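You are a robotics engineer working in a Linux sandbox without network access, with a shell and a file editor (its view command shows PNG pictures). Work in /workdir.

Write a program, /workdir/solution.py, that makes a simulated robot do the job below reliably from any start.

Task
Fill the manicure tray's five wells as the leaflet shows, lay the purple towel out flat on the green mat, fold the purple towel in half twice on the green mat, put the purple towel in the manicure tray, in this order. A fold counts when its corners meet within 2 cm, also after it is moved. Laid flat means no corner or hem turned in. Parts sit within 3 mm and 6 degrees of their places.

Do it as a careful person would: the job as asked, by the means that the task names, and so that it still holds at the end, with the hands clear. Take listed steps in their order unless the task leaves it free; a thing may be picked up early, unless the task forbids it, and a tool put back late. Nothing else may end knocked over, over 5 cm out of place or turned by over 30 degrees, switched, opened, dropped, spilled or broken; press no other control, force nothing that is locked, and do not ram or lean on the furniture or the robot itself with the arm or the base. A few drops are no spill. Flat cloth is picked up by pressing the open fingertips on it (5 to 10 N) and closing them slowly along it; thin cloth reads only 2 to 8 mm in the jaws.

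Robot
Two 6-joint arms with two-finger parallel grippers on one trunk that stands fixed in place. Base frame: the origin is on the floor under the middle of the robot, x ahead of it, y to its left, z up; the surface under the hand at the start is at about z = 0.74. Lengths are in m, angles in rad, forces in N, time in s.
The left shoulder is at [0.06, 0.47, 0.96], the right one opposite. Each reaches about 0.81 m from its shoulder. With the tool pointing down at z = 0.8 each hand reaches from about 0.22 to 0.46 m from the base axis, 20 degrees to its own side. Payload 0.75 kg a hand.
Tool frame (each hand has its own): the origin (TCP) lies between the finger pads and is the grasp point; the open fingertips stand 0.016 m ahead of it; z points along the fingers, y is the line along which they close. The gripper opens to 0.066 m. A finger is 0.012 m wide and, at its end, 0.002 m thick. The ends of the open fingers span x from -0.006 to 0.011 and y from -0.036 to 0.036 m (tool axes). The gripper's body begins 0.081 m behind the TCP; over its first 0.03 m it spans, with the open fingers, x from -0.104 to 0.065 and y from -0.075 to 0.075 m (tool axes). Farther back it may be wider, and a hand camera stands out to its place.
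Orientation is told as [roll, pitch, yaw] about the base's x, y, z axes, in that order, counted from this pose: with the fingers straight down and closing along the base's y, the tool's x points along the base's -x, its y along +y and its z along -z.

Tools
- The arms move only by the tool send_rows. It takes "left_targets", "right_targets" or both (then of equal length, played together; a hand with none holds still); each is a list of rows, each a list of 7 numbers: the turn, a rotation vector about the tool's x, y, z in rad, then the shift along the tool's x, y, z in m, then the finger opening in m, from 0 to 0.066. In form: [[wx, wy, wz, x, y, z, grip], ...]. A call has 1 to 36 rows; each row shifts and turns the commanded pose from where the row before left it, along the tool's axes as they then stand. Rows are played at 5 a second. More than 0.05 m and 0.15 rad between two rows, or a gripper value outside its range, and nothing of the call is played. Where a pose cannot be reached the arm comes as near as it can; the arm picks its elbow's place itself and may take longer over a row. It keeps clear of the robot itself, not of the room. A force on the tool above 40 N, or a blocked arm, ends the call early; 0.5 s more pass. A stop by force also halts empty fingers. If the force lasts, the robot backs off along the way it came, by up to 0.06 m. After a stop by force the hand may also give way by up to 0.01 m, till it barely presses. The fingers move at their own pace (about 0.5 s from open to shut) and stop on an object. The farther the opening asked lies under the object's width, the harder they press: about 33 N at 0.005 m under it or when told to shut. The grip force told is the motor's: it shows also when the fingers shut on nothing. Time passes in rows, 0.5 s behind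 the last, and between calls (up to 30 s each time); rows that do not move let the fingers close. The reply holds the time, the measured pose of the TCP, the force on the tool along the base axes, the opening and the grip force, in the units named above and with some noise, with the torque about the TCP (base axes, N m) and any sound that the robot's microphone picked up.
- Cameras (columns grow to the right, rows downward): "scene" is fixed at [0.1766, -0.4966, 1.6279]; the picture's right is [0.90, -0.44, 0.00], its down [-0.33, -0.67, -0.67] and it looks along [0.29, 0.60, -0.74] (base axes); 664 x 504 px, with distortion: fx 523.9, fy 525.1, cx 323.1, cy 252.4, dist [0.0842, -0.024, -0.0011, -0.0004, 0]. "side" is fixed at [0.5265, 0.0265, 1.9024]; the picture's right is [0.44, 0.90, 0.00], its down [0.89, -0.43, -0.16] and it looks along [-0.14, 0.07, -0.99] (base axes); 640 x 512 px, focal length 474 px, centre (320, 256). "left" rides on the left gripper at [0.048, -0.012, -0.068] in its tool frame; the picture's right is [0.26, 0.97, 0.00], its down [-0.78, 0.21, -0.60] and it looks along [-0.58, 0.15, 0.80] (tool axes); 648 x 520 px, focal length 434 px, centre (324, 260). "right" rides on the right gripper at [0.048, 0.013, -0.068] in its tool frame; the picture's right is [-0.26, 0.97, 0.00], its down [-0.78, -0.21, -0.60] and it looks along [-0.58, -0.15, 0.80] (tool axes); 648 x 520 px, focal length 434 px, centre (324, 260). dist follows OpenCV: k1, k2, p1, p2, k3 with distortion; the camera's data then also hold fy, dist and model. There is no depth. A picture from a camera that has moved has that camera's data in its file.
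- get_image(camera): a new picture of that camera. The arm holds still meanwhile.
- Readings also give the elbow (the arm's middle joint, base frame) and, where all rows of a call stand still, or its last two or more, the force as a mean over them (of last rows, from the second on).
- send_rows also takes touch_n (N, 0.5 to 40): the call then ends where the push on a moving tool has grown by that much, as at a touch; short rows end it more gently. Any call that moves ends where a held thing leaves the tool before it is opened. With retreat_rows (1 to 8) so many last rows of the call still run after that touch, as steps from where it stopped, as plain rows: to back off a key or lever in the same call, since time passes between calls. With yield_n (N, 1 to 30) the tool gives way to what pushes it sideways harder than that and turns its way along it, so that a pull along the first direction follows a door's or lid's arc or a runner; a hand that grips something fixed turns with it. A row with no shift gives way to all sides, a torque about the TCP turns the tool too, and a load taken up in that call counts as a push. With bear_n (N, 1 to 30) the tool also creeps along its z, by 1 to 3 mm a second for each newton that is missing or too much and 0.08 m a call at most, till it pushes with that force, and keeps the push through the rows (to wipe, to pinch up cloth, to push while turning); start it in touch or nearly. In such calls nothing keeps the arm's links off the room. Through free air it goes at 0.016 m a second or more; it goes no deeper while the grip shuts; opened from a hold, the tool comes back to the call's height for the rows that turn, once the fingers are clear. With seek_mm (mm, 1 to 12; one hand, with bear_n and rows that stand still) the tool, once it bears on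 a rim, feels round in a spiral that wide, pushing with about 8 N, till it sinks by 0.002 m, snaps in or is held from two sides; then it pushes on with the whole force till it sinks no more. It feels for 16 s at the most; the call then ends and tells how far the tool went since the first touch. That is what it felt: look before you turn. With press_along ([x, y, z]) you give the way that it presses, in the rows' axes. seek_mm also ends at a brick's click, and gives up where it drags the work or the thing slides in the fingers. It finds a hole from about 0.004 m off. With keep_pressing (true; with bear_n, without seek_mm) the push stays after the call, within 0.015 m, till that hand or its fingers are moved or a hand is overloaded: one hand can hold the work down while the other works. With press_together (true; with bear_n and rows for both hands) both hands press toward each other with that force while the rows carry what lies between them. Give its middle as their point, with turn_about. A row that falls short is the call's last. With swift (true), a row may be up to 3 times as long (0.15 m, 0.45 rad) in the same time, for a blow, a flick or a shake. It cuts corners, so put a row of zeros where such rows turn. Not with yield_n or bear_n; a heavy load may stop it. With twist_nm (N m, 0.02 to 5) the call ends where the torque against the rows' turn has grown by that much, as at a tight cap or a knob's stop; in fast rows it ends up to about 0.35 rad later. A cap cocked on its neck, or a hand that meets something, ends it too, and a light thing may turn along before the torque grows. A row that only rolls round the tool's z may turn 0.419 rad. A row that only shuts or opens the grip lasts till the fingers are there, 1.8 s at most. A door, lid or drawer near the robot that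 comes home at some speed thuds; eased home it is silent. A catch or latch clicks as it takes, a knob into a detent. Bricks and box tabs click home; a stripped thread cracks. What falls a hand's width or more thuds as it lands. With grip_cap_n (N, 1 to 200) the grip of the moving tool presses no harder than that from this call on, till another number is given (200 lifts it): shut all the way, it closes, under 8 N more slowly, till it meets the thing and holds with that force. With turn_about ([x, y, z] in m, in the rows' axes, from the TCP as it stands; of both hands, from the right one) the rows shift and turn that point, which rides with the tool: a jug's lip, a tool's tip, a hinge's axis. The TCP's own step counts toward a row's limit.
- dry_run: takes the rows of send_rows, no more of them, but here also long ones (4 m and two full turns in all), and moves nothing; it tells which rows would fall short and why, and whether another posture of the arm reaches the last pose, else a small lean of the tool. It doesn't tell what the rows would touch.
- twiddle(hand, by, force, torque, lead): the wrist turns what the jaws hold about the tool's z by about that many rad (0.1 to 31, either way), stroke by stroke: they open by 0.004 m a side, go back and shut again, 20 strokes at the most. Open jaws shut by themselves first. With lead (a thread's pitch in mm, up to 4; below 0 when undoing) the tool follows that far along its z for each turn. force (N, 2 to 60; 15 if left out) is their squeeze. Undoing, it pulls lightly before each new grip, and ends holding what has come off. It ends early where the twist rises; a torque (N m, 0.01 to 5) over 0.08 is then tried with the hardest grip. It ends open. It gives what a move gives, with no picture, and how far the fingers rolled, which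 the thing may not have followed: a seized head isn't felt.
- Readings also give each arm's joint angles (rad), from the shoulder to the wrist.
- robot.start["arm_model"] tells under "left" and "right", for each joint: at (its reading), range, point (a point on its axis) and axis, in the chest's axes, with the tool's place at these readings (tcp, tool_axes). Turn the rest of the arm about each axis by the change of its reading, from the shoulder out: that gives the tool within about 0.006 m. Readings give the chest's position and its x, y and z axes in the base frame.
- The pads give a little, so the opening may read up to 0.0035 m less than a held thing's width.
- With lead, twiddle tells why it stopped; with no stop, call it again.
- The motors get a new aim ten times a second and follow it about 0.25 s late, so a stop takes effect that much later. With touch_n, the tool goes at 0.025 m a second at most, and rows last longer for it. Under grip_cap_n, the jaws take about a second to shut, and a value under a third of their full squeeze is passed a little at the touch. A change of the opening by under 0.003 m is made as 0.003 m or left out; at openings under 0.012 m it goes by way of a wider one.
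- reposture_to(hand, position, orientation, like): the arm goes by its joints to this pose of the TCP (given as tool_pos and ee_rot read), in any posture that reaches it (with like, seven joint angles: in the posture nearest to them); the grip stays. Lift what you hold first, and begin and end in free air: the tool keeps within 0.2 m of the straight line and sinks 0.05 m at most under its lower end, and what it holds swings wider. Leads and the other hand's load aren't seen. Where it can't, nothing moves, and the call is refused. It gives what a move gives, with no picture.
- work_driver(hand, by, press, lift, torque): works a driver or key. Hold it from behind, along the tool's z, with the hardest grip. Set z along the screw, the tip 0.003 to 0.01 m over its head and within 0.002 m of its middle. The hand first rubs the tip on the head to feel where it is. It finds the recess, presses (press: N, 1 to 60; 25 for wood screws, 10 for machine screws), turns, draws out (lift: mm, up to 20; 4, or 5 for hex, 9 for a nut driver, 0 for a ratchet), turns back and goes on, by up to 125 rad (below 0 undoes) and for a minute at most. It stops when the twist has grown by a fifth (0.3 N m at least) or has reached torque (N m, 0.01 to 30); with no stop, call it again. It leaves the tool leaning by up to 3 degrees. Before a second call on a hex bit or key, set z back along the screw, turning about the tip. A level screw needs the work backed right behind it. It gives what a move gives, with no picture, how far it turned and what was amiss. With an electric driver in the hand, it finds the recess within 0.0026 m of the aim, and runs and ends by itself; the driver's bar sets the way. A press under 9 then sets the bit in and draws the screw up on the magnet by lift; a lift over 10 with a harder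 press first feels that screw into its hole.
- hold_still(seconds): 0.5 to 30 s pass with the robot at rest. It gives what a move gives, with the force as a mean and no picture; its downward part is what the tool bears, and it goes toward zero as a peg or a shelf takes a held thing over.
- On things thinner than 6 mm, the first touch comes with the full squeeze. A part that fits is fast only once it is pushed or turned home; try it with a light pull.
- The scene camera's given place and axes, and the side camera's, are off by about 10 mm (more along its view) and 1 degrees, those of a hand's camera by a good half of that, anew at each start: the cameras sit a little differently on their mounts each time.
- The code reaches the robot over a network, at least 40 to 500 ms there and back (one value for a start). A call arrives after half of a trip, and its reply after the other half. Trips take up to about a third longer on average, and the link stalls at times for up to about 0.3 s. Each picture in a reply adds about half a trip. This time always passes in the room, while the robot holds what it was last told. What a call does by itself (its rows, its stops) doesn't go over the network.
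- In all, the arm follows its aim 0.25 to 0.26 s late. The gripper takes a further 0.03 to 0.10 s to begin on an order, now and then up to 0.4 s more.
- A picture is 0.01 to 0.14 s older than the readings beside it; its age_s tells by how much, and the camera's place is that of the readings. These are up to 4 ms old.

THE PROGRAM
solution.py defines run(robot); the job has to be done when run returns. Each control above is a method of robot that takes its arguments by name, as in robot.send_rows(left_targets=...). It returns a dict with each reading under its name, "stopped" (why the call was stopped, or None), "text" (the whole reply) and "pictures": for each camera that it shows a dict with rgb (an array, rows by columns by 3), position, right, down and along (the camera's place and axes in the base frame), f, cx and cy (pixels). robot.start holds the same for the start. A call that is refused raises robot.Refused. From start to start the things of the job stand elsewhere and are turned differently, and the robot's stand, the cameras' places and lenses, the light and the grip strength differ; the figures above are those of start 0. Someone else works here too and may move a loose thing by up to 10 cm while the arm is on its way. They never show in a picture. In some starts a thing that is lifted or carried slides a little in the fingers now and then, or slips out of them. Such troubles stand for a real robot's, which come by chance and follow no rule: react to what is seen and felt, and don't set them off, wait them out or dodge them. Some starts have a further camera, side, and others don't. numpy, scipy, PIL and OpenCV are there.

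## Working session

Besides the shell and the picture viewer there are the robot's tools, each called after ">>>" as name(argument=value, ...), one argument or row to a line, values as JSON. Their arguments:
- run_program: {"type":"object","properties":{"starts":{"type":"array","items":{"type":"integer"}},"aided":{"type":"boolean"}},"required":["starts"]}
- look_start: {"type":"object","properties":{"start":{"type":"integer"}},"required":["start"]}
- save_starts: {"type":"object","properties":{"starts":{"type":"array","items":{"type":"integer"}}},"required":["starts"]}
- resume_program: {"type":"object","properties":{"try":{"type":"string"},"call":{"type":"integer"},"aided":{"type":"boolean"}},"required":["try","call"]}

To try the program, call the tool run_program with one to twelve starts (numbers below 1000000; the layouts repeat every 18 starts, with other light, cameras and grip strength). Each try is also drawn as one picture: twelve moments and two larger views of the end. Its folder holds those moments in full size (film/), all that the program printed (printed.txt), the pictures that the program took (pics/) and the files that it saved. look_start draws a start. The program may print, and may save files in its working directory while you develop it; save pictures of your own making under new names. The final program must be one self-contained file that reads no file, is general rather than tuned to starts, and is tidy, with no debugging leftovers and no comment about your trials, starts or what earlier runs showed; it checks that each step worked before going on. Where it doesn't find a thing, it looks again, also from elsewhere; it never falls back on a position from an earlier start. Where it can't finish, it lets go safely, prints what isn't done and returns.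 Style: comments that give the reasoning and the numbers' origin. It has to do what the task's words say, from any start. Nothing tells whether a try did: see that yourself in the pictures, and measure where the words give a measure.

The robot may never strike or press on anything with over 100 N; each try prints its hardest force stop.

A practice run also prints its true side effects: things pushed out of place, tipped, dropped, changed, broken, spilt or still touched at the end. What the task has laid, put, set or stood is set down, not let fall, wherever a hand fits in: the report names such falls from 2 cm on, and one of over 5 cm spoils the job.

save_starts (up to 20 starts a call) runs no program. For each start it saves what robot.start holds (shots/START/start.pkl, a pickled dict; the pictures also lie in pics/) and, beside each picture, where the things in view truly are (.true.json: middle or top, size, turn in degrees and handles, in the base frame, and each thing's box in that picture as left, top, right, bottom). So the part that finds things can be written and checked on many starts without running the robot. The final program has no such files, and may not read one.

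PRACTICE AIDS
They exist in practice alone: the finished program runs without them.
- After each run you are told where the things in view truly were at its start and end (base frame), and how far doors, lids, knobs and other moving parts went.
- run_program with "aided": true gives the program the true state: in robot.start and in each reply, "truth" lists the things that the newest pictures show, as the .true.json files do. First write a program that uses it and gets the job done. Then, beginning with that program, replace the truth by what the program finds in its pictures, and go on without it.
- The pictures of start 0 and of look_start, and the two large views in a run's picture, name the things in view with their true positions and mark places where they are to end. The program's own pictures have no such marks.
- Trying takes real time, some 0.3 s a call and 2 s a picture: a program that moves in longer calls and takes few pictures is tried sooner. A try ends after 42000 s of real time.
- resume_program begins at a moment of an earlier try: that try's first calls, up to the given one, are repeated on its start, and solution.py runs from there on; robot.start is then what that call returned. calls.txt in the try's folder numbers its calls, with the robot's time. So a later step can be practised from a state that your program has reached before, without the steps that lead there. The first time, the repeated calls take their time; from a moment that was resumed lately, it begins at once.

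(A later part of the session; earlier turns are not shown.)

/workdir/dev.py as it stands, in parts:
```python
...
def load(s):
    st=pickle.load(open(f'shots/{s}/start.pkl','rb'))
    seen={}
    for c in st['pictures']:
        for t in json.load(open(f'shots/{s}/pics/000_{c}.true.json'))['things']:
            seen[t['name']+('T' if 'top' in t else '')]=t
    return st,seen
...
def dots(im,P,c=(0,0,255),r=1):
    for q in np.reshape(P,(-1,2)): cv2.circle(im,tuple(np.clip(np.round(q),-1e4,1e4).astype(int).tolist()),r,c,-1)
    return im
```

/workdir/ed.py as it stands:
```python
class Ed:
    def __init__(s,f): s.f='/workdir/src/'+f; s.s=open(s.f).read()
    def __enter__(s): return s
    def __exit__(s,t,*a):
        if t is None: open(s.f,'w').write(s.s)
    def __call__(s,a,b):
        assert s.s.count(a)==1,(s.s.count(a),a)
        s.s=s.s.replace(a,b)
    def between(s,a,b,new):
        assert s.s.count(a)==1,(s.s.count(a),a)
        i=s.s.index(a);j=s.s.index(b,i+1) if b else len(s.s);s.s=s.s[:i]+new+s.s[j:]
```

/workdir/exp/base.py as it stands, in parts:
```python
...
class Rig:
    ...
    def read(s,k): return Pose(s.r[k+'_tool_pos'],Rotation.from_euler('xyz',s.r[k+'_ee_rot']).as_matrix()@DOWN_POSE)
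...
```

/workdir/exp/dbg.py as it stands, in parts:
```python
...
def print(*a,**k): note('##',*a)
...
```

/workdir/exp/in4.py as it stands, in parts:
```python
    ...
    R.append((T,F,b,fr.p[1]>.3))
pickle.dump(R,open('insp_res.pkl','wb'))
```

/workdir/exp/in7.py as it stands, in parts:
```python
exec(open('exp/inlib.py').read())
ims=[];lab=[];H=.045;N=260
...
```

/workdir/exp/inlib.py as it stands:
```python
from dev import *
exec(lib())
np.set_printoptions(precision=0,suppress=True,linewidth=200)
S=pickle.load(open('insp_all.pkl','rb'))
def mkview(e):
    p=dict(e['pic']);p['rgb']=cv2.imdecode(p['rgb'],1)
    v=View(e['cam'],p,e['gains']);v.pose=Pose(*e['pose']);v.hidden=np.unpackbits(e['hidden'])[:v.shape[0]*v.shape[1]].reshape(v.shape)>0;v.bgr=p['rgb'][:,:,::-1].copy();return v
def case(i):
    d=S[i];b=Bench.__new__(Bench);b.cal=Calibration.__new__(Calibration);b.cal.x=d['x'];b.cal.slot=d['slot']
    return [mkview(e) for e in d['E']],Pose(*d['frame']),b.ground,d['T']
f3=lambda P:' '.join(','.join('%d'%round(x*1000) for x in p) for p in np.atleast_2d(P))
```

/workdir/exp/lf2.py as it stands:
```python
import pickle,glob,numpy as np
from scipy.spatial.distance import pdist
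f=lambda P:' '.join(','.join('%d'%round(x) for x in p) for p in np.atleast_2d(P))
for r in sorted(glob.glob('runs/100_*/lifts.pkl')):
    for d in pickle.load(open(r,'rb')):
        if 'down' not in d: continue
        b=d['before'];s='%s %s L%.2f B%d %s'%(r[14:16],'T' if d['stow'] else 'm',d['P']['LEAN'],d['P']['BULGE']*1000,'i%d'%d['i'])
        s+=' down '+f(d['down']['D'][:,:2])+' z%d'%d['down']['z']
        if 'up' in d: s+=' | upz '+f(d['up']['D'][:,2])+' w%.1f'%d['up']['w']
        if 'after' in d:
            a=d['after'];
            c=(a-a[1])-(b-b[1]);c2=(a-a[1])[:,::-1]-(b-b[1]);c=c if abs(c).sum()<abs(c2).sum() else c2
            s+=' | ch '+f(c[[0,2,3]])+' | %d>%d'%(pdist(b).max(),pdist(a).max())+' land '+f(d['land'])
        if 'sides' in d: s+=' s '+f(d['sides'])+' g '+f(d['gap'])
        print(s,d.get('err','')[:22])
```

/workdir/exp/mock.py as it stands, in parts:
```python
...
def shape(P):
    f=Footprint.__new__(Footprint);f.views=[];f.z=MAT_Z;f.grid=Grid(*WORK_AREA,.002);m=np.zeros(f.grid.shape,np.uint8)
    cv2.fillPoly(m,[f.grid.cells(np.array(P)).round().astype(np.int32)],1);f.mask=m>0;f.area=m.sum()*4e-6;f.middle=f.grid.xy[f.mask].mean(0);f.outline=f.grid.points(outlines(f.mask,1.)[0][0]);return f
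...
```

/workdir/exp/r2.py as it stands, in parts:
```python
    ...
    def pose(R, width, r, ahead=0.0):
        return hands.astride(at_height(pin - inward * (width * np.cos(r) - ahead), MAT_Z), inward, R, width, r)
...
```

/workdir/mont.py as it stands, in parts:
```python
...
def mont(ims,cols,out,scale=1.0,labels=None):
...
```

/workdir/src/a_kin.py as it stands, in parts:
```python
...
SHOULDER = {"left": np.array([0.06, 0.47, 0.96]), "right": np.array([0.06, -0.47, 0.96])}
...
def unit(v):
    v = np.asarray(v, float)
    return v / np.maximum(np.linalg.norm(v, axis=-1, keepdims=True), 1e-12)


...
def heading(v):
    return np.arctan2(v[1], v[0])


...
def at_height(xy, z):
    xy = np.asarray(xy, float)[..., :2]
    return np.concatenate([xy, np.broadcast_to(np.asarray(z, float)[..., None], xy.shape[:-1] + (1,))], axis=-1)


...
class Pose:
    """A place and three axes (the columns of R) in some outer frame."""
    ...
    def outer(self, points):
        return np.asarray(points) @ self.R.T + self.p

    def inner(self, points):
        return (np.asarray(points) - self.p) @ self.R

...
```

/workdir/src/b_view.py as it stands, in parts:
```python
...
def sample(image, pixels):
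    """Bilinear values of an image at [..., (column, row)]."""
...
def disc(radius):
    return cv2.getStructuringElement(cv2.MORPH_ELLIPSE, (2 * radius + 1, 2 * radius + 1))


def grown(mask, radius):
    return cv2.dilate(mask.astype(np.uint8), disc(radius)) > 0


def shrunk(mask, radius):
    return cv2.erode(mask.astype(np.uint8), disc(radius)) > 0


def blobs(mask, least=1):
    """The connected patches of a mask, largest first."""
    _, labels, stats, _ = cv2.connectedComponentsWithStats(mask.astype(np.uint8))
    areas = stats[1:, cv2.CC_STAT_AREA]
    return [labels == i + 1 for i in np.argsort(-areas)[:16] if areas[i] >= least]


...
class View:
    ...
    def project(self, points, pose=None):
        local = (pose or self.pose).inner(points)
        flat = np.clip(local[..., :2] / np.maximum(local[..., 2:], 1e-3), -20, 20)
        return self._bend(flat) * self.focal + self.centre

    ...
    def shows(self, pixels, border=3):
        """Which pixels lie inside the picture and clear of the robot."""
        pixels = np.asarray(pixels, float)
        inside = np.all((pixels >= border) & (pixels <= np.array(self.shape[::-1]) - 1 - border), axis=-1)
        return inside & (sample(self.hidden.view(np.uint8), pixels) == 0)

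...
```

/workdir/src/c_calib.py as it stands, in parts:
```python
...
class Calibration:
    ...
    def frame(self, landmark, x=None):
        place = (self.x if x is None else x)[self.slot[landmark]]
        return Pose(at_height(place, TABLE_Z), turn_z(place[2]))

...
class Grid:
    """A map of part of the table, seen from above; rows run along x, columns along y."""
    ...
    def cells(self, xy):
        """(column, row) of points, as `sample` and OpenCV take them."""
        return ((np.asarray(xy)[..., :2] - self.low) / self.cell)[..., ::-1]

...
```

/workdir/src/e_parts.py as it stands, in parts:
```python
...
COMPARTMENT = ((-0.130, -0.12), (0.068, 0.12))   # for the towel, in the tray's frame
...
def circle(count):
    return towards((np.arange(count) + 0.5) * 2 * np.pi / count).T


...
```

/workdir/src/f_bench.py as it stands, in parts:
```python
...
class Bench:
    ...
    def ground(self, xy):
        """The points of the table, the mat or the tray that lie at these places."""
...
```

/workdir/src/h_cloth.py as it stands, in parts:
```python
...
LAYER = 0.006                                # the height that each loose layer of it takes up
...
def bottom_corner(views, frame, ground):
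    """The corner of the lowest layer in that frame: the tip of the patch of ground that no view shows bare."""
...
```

View /workdir/v/m.png

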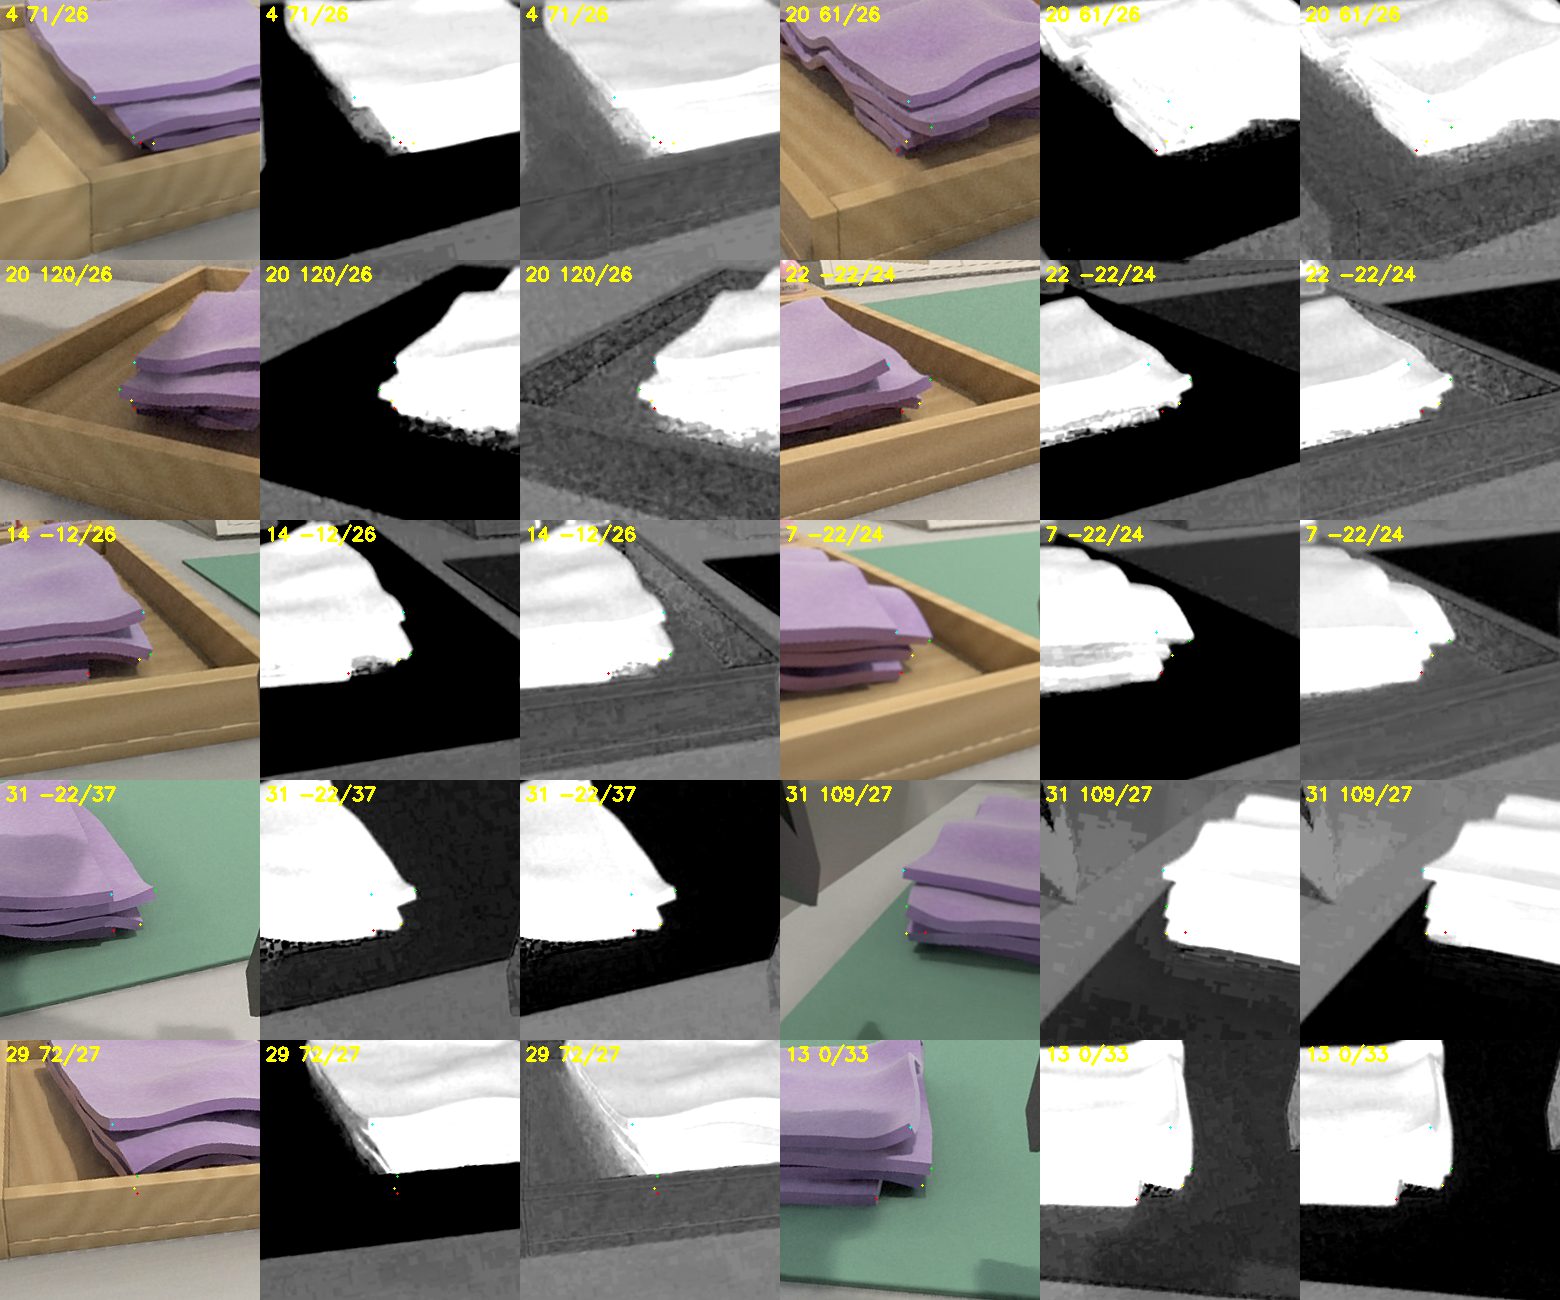

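```bash
cd /workdir && grep -n "def disc" -A22 src/b_view.py; grep -n "def blobs" -A10 src/b_view.py; grep -n "def outlines" -A14 src/b_view.py; cat > exp/in6.py <<'E'
exec(open('exp/inlib.py').read())
ims=[];lab=[];R=pickle.load(open('insp_res.pkl','rb'))
def ground_corners(views, frame, ground):
    grid = Grid((-0.025, -0.025), (0.055, 0.055), 0.0005)
    floor = ground(frame.outer([0.04, 0.04, 0.0]))[2]
    points, votes = at_height(frame.outer(at_height(grid.xy, 0.0)), floor + 0.0015), []
    for view in views:
        pixels, rays = view.project(points), view.pose.p - points
        seen = view.shows(pixels) & shrunk(np.abs(ground(points + rays * 0.016 / rays[..., 2:])[..., 2] - floor) < 0.003, 6)
        votes.append(seen * np.sign(ndimage.gaussian_filter(sample(view.rgb, pixels) @ [0.0, -1.05, 1.0],1.0)))
    patches = blobs(grown(shrunk((np.min(votes, axis=0) >= 0) & (np.max(votes, axis=0) > 0), 2), 2), 1000)
    cov=ndimage.binary_fill_holes(patches[0])
    share = cv2.filter2D(cov.astype(np.float32), -1, disc(RR) / disc(RR).sum(),borderType=cv2.BORDER_REPLICATE)
    share=np.where(cov,share,1);pk=(share==ndimage.minimum_filter(share,17))&(share<.47)&(grid.xy.max(-1)<.04)
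    return grid,cov,grid.xy[pk],share[pk]
RR=8
for i in range(len(S)):
    vs,fr,g,T=case(i);G,cov,P,sh=ground_corners(vs,fr,g)
    im=np.dstack([cov*255]*3).astype(np.uint8)
    for k,q in enumerate(G.cells(T[:2,:2])): dots(im,q,[(0,0,255),(0,200,255)][k],2)
    for q,s in zip(G.cells(P),sh): cv2.circle(im,tuple(q.astype(int)),5,(255,100,0),1);cv2.putText(im,'%d'%(s*100),tuple(q.astype(int)+[5,12]),0,.35,(0,160,0))
    ims.append(im);lab.append('%d%s'%(i,'T' if fr.p[1]>.3 else ''))
mont(ims,9,'v/m.png',1.15,lab)
E
python3 - < exp/in6.py
```

```text
30:def disc(radius):
31-    return cv2.getStructuringElement(cv2.MORPH_ELLIPSE, (2 * radius + 1, 2 * radius + 1))
32-
33-
34-def grown(mask, radius):
35-    return cv2.dilate(mask.astype(np.uint8), disc(radius)) > 0
36-
37-
38-def shrunk(mask, radius):
39-    return cv2.erode(mask.astype(np.uint8), disc(radius)) > 0
40-
41-
42-def blobs(mask, least=1):
43-    """The connected patches of a mask, largest first."""
44-    _, labels, stats, _ = cv2.connectedComponentsWithStats(mask.astype(np.uint8))
45-    areas = stats[1:, cv2.CC_STAT_AREA]
46-    return [labels == i + 1 for i in np.argsort(-areas)[:16] if areas[i] >= least]
47-
48-
49-def outlines(mask, smooth=2.0):
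50-    """Each outer contour of a mask as smoothed points with their outward normals."""
51-    found = []
52-    for contour in cv2.findContours(mask.astype(np.uint8), cv2.RETR_EXTERNAL, cv2.CHAIN_APPROX_NONE)[0]:
42:def blobs(mask, least=1):
43-    """The connected patches of a mask, largest first."""
44-    _, labels, stats, _ = cv2.connectedComponentsWithStats(mask.astype(np.uint8))
45-    areas = stats[1:, cv2.CC_STAT_AREA]
46-    return [labels == i + 1 for i in np.argsort(-areas)[:16] if areas[i] >= least]
47-
48-
49-def outlines(mask, smooth=2.0):
50-    """Each outer contour of a mask as smoothed points with their outward normals."""
51-    found = []
52-    for contour in cv2.findContours(mask.astype(np.uint8), cv2.RETR_EXTERNAL, cv2.CHAIN_APPROX_NONE)[0]:
49:def outlines(mask, smooth=2.0):
50-    """Each outer contour of a mask as smoothed points with their outward normals."""
51-    found = []
52-    for contour in cv2.findContours(mask.astype(np.uint8), cv2.RETR_EXTERNAL, cv2.CHAIN_APPROX_NONE)[0]:
53-        if len(contour) >= 12:
54-            points = ndimage.gaussian_filter1d(contour[:, 0].astype(float), smooth, axis=0, mode="wrap")
55-            found.append((points, left_of(unit(np.roll(points, -1, 0) - np.roll(points, 1, 0)))))
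56-    return found
57-
58-
59-def white_gains(rgb, guess):
60-    """Channel gains that make the grey table and walls neutral; `guess` if too little of them shows."""
61-    pixels = rgb[::4, ::4].reshape(-1, 3).astype(np.float32) + 0.5
62-    shares = pixels / pixels.mean(1, keepdims=True)
63-    # A lamp tints along the red-blue axis only, which rules out the mat and the towel.
```

View /workdir/v/m.png

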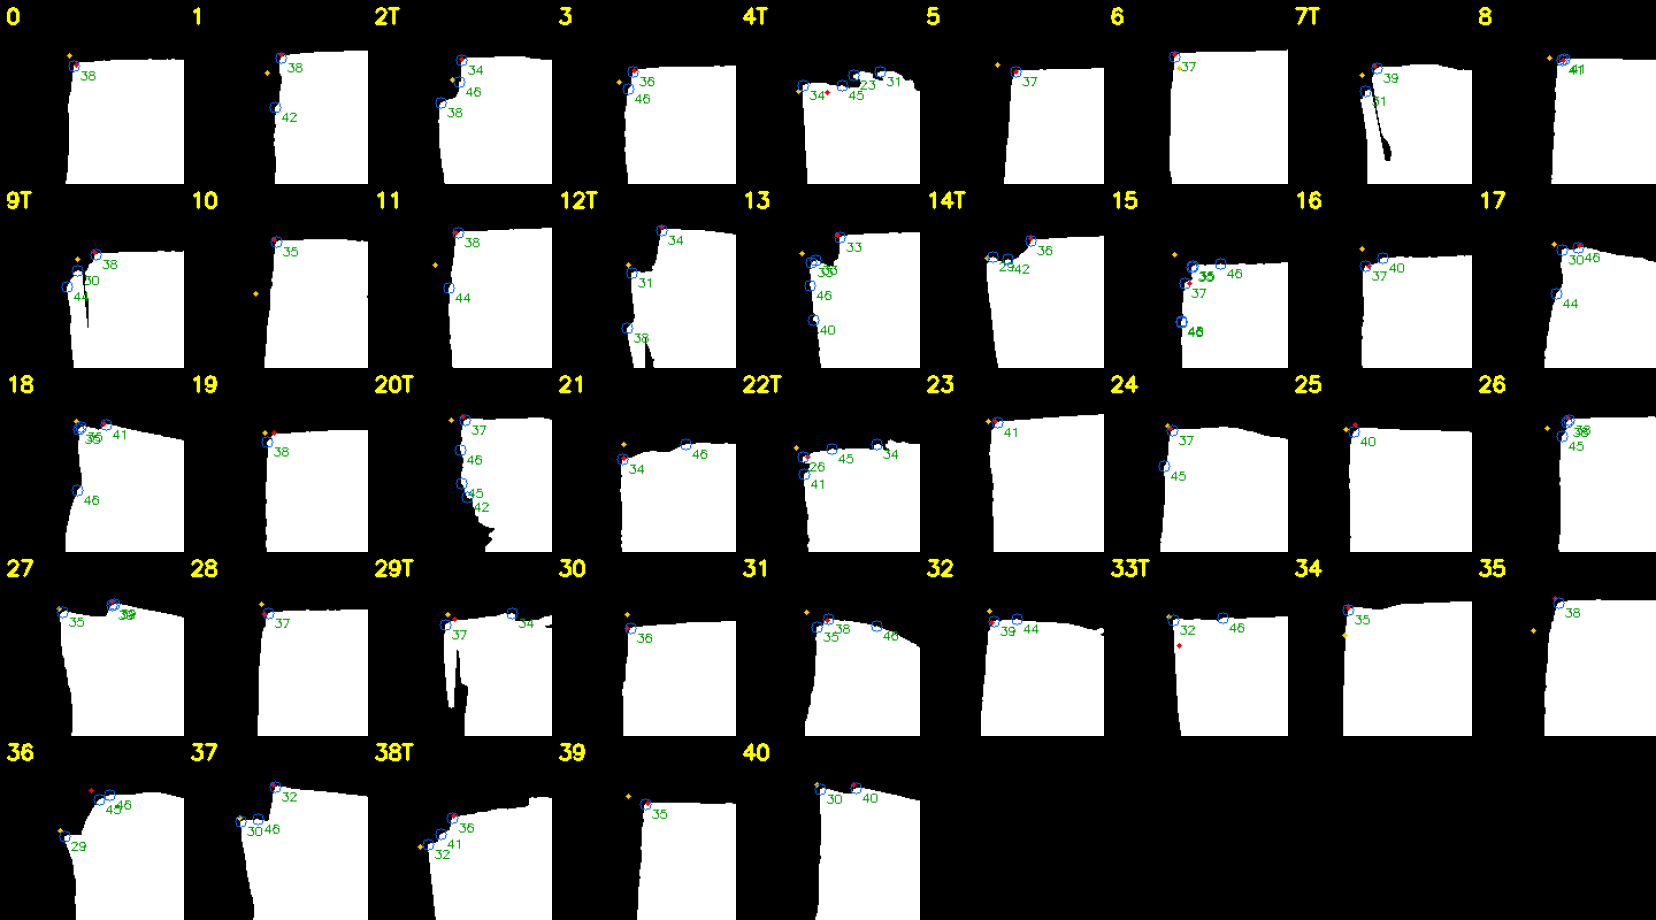

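```bash
cd /workdir && cp -r src bak_src_0830 && python3 - <<'E'
from ed import Ed
with Ed('h_cloth.py') as r:
    r('''    # A corner that barely peeps out has no hems to speak of, but it leaves less than half of a small disc purple.
    share = cv2.filter2D(cloth.astype(np.float32), -1, disc(6) / disc(6).sum())
''','''    # A corner that barely peeps out has no hems to speak of, but it leaves less than half of a small disc purple.
    share = disc_share(cloth, 6)
''')
    r('''def wedge_scores(view, patch):''','''def disc_share(mask, radius):
    """How much of a disc round each cell the mask fills."""
    return cv2.filter2D(mask.astype(np.float32), -1, disc(radius) / disc(radius).sum())


def wedge_scores(view, patch):''')
    r.between('def bottom_corner(','class Footprint','''def ground_corners(views, frame, ground):
    """The corners, in that frame, of the patch of ground that no view shows bare.

    One is the bottom layer's. There are more where a layer that overhangs it droops to the ground.
    """
    spots = Grid((-0.025, -0.025), (0.055, 0.055), 0.0005).xy
    floor = frame.p[2] - 3 * LAYER
    points, votes = at_height(frame.outer(at_height(spots, 0.0)), floor + 0.0015), []
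    for view in views:
        pixels, rays = view.project(points), view.pose.p - points
        # A ray that has left the compartment by the time it is as high as the brim is cut off by it.
        clear = np.abs(ground(points + rays * 0.016 / rays[..., 2:])[..., 2] - floor) < 0.003
        # Even in the shade and in the ground's glow the cloth has more blue than green; mat and wood have less.
        blueness = ndimage.gaussian_filter(sample(view.rgb, pixels) @ [0.0, -1.05, 1.0], 1.0)
        votes.append((view.shows(pixels) & shrunk(clear, 4)) * np.sign(blueness))
    patches = blobs(grown(shrunk((np.min(votes, axis=0) >= 0) & (np.max(votes, axis=0) > 0), 2), 2), 1000)
    covered = ndimage.binary_fill_holes(patches[0]) if patches else np.zeros(spots.shape[:2], bool)
    share = disc_share(covered, 8)
    inward = unit(np.stack(np.gradient(ndimage.gaussian_filter(share, 1.0)), axis=-1))
    share = np.where(covered & (spots.max(axis=-1) < 0.03), share, 1.0)
    tips = (share == ndimage.minimum_filter(share, 17)) & (share < 0.43) & (inward.min(axis=-1) > 0.15)
    return spots[tips] - 0.0007   # blur rounds them off by that much


''')
    r('''            for slope, side, off, window, distance in itertools.product(
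                    (0.42, 0.52, 0.62), SHOULDER, (0.0, -0.2, 0.2, -0.35, 0.35), (0.4, 0.6), (0.16, 0.2)):
''','''            for slope, distance, side, off, window in itertools.product(
                    (0.42, 0.52, 0.62, 0.75), (0.16, 0.2, 0.24), SHOULDER, (0.0, -0.2, 0.2, -0.35, 0.35), (0.4, 0.6, 0.8, 0.95)):
''')
E
sed -n '/^class Grid/,/^class View/p' src/b_view.py | head -30
cat > exp/in4.py <<'E'
exec(open('exp/inlib.py').read())
R=pickle.load(open('insp_res.pkl','rb'));O=[]
for i in range(len(S)):
    vs,fr,g,T=case(i);W=fr.outer(T)
    fr=Pose(at_height(fr.p,g(fr.outer([.04,.04,0]))[2]+3*LAYER),fr.R);T=fr.inner(W);F=R[i][1]
    B=ground_corners(vs,fr,g);L=np.vstack([F[:,:2],B])
    O.append((pdist(T[:,:2]).max()*1000,pdist(L).max()*1000,i,'T' if fr.p[1]>.3 else 'm',f3(T[:2,:2]),f3(B)))
for o in sorted(O): print('%.1f %.1f #%d %s  %s | %s'%o)
E
python3 - < exp/in4.py
```

```text
13.0 17.0 #19 m  3,14 3,10 | 6,10
13.9 15.3 #23 m  -2,7 -2,4 | -2,8
14.8 14.4 #24 m  1,4 0,3 | 1,4
14.9 16.7 #29 T  4,12 2,9 | 6,7
15.5 16.5 #8 m  1,15 0,9 | 0,14 0,13
15.8 15.3 #3 m  6,10 10,4 | 5,9
16.0 17.5 #0 m  3,8 -1,5 | 3,6
16.1 14.1 #39 m  4,17 1,8 | 4,15
16.5 17.6 #9 T  5,16 7,8 | 5,16 12,7
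16.6 13.6 #35 m  -5,11 9,2 | -4,12
17.0 18.4 #11 m  -4,13 10,4 | -5,13
17.0 17.9 #26 m  -4,17 1,7 | -3,16 -2,15
17.3 18.2 #30 m  8,7 2,8 | 7,8
18.0 17.1 #28 m  2,10 -2,8 | 1,11
18.1 17.8 #20 T  -4,16 -2,11 | -3,16
18.4 18.4 #6 m  -1,6 5,8 | -1,5
18.6 19.9 #21 m  14,6 8,6 | 14,5
18.7 18.2 #13 m  -3,19 5,3 | -3,19 7,9 8,7
18.7 18.4 #16 m  10,10 3,7 | 6,15 10,8
18.8 24.8 #1 m  -1,17 7,11 | -1,16 21,14
18.9 20.6 #2 T  0,15 10,12 | 0,15 19,6
19.1 20.7 #18 m  -1,20 -2,8 | -1,20 0,9 1,8
19.2 12.8 #32 m  6,6 1,5 | 4,6
19.3 17.5 #31 m  5,15 1,6 | 3,14 7,9
19.7 26.3 #22 T  14,6 10,1 | 12,6 20,4
20.1 14.1 #17 m  1,22 1,10 | 3,13
20.6 23.5 #7 T  3,12 7,7 | 4,13 16,7
20.6 15.8 #33 T  16,7 3,3 | 4,4
20.6 25.3 #4 T  15,15 14,2 | 7,25 11,3
21.1 21.0 #25 m  0,4 1,0 | 2,3
21.2 21.3 #14 T  -1,23 7,4 | -1,22 6,6 7,12
21.5 19.4 #15 m  18,12 6,6 | 10,13 10,12 17,9
22.2 23.5 #36 m  -1,15 16,1 | 18,2
23.0 24.4 #37 m  -4,13 10,-1 | -4,14 11,-1
24.4 25.3 #27 m  -3,23 0,0 | -3,24 -3,23 0,1
26.4 25.8 #12 T  -6,22 10,8 | -6,22 13,9
26.6 19.1 #10 m  -1,14 23,6 | -1,14
27.6 29.7 #38 T  10,12 23,-2 | 10,11 17,6 22,-1
29.2 30.6 #40 m  -4,26 -4,10 | -3,26 -3,11
30.2 29.7 #34 m  -1,1 11,0 | -1,0
32.5 32.8 #5 m  6,16 3,8 | 5,16
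```

```bash
cd /workdir && python3 - < exp/lf2.py | sed 's/down.*upz//' ; grep -h "RESULT brim" runs/100_*/notes.txt
```

```text
69 T L0.25 B15 i0  3,22,41,42 w9.0 | ch -2,-3 3,0 -1,-2 | 18>18 land -25,1 s 152,199,147,208 g -9,4 
69 T L0.25 B15 i0  8,27,41,45 w9.4 | ch 5,6 -4,2 -4,2 | 15>20 land -24,7 s 156,193,145,201 g -6,4 
72 T L0.50 B0 i0  4,10,45,42 w10.1 | ch 2,7 -2,2 -11,0 | 18>20 land -21,1 s 141,182,143,192 g -6,5 
72 T L0.50 B15 i0  4,12,22,42 w9.4 | ch -4,2 -4,-2 -11,-6 | 15>16 land -22,4 s 150,188,145,209 g -8,4 
74 T L0.50 B0 i0  4,7,46,44 w10.1 | ch -3,5 1,-4 -4,-5 | 16>26 land -24,-9 s 149,186,156,172 g -9,6 
76 T L0.50 B0 i0  2,5,13,43 w8.8 | ch 0,4 -5,1 -4,-4 | 18>21 land -17,6 s 143,190,144,203 g -3,5 
78 m L0.50 B15 i0  -36,2,3,33 w7.9 its bottom layer was l
78 m L0.25 B0 i0  1,6,8,41 w10.8 | ch -6,8 2,-3 -3,-6 | 18>20 land -21,2 s 145,198,148,188 g -8,9 
78 m L0.25 B0 i1  2,6,13,41 w9.7 | ch 0,1 5,2 2,-1 | 20>19 land -17,1 s 148,201,146,188 g -7,8 
78 T L0.50 B15 i2  2,4,9,47 w10.4 s 146,198,153,170 g -4,6 it does not lie neatly
78 T L0.50 B0 i0  3,9,40,41 w9.0 | ch -2,1 4,-6 -3,-5 | 13>18 land -7,-7 s 130,179,152,181 g -4,8 
78 T L0.25 B0 i0  2,7,21,39 w9.0 | ch -2,5 -1,3 -7,0 | 18>19 land -17,13 s 149,197,148,201 g -6,5 
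79 m L0.25 B15 i0  3,8,22,40 w9.9 | ch 1,-2 6,3 2,4 | 13>14 land -21,10 s 153,202,146,188 g -11,5 
79 m L0.25 B0 i1  4,10,39,41 w11.1 | ch -3,3 -1,10 -3,13 | 14>21 land -32,2 s 148,206,146,200 g -6,9 
79 T L0.25 B0 i2  1,7,33,33 w10.5 s 147,177,145,206 g -4,15 it does not lie neatly
79 m L0.50 B0 i0  9,12,42,47 w9.1 | ch 2,14 3,6 2,4 | 16>24 land -17,-3 s 149,200,145,192 g -8,2 
81 T L0.50 B0 i0  4,10,19,42 w9.5 | ch -2,1 -1,4 -7,0 | 18>14 land -31,-22 s 189,145,208,143 g -7,3 
81 m L0.25 B15 i0  5,12,32,41 w8.8 | ch -2,9 3,-1 -2,0 | 17>19 land -22,2 s 146,199,147,195 g -4,4 
81 m L0.50 B0 i1  3,8,46,44 w9.5 | ch 1,-8 3,1 1,0 | 19>19 land -22,-3 s 148,199,147,195 g -5,2 
81 T L0.50 B0 i2  4,9,48,48 w11.2 | ch 8,4 -1,4 -2,2 | 19>20 land -28,-7 s 191,146,197,142 g -5,4 
85 m L0.25 B15 i0  10,7,40,40 w9.0 | ch -4,4 1,0 -3,0 | 16>22 land -20,-5 s 156,195,148,199 g -7,3 
85 m L0.25 B15 i1  8,-2,45,45 w10.5 | ch 3,1 1,7 -5,10 | 22>23 land -46,-3 s 147,199,145,204 g -5,4 
85 T L0.25 B15 i2  5,4,44,47 w11.3 | ch 1,0 -1,2 -5,2 | 23>27 land -38,12 s 198,154,206,152 g -9,6 
85 m L0.50 B0 i0  3,8,40,36 w9.7 | ch -3,7 8,-5 5,-8 | 16>29 land -14,-5 s 151,197,150,189 g -11,3 
[536 926s v170] RESULT brim [-16.2  -7.2   1.8 -17.9]
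[1090 1984s v295] RESULT brim [-19.5 -12.4  -0.6 -22.3]
[869 1632s v227] RESULT brim [-18.1 -12.7  10.2 -32.9]
[1292 2484s v317] RESULT brim [-19.5 -23.1  -5.5 -13.2]
[472 816s v152] RESULT brim [-17.6 -11.2  -4.7 -40.4]
[526 1019s v161] RESULT brim [-23.9 -24.   -2.9 -14.7]
[1039 2047s v288] RESULT brim [-22.4 -23.8  -0.5 -36.7]
[1259 2515s v339] RESULT brim [-19.  -14.3   4.2 -10.1]
[473 1005s v152] RESULT brim [  2.9 -16.3 -25.  -27.8]
[807 1777s v238] RESULT brim [ -8.  -19.9 -20.  -32.1]
[611 1051s v189] RESULT brim [ -7.6  -1.9 -12.2 -27.8]
```

```bash
cd /workdir && cat > exp/in8.py <<'E'
exec(open('exp/inlib.py').read())
ims=[];lab=[]
for i in range(len(S)):
    vs,fr,g,T=case(i)
    if fr.p[1]<.3: continue
    tr=g.__self__.tray;G=Grid((-.15,-.14),(.15,.14),.001);W=tr.outer(at_height(G.xy,.018))
    v=max(vs[:3],key=lambda v:v.shows(v.project(W)).sum())
    im=sample(v.bgr,v.project(W)).astype(np.uint8)
    cv2.rectangle(im,*[tuple(G.cells(np.array(c)).astype(int)) for c in COMPARTMENT],(0,255,255))
    for q in G.cells(tr.inner(fr.outer(T))[:,:2]): dots(im,q,(0,0,255),2)
    ims.append(im);lab.append('%d %.0f'%(i,np.degrees(heading(fr.R[:,0])-heading(tr.R[:,0]))))
mont(ims,6,'v/m.png',1,lab)
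E
python3 - < exp/in8.py
```

```text
(no output)
```

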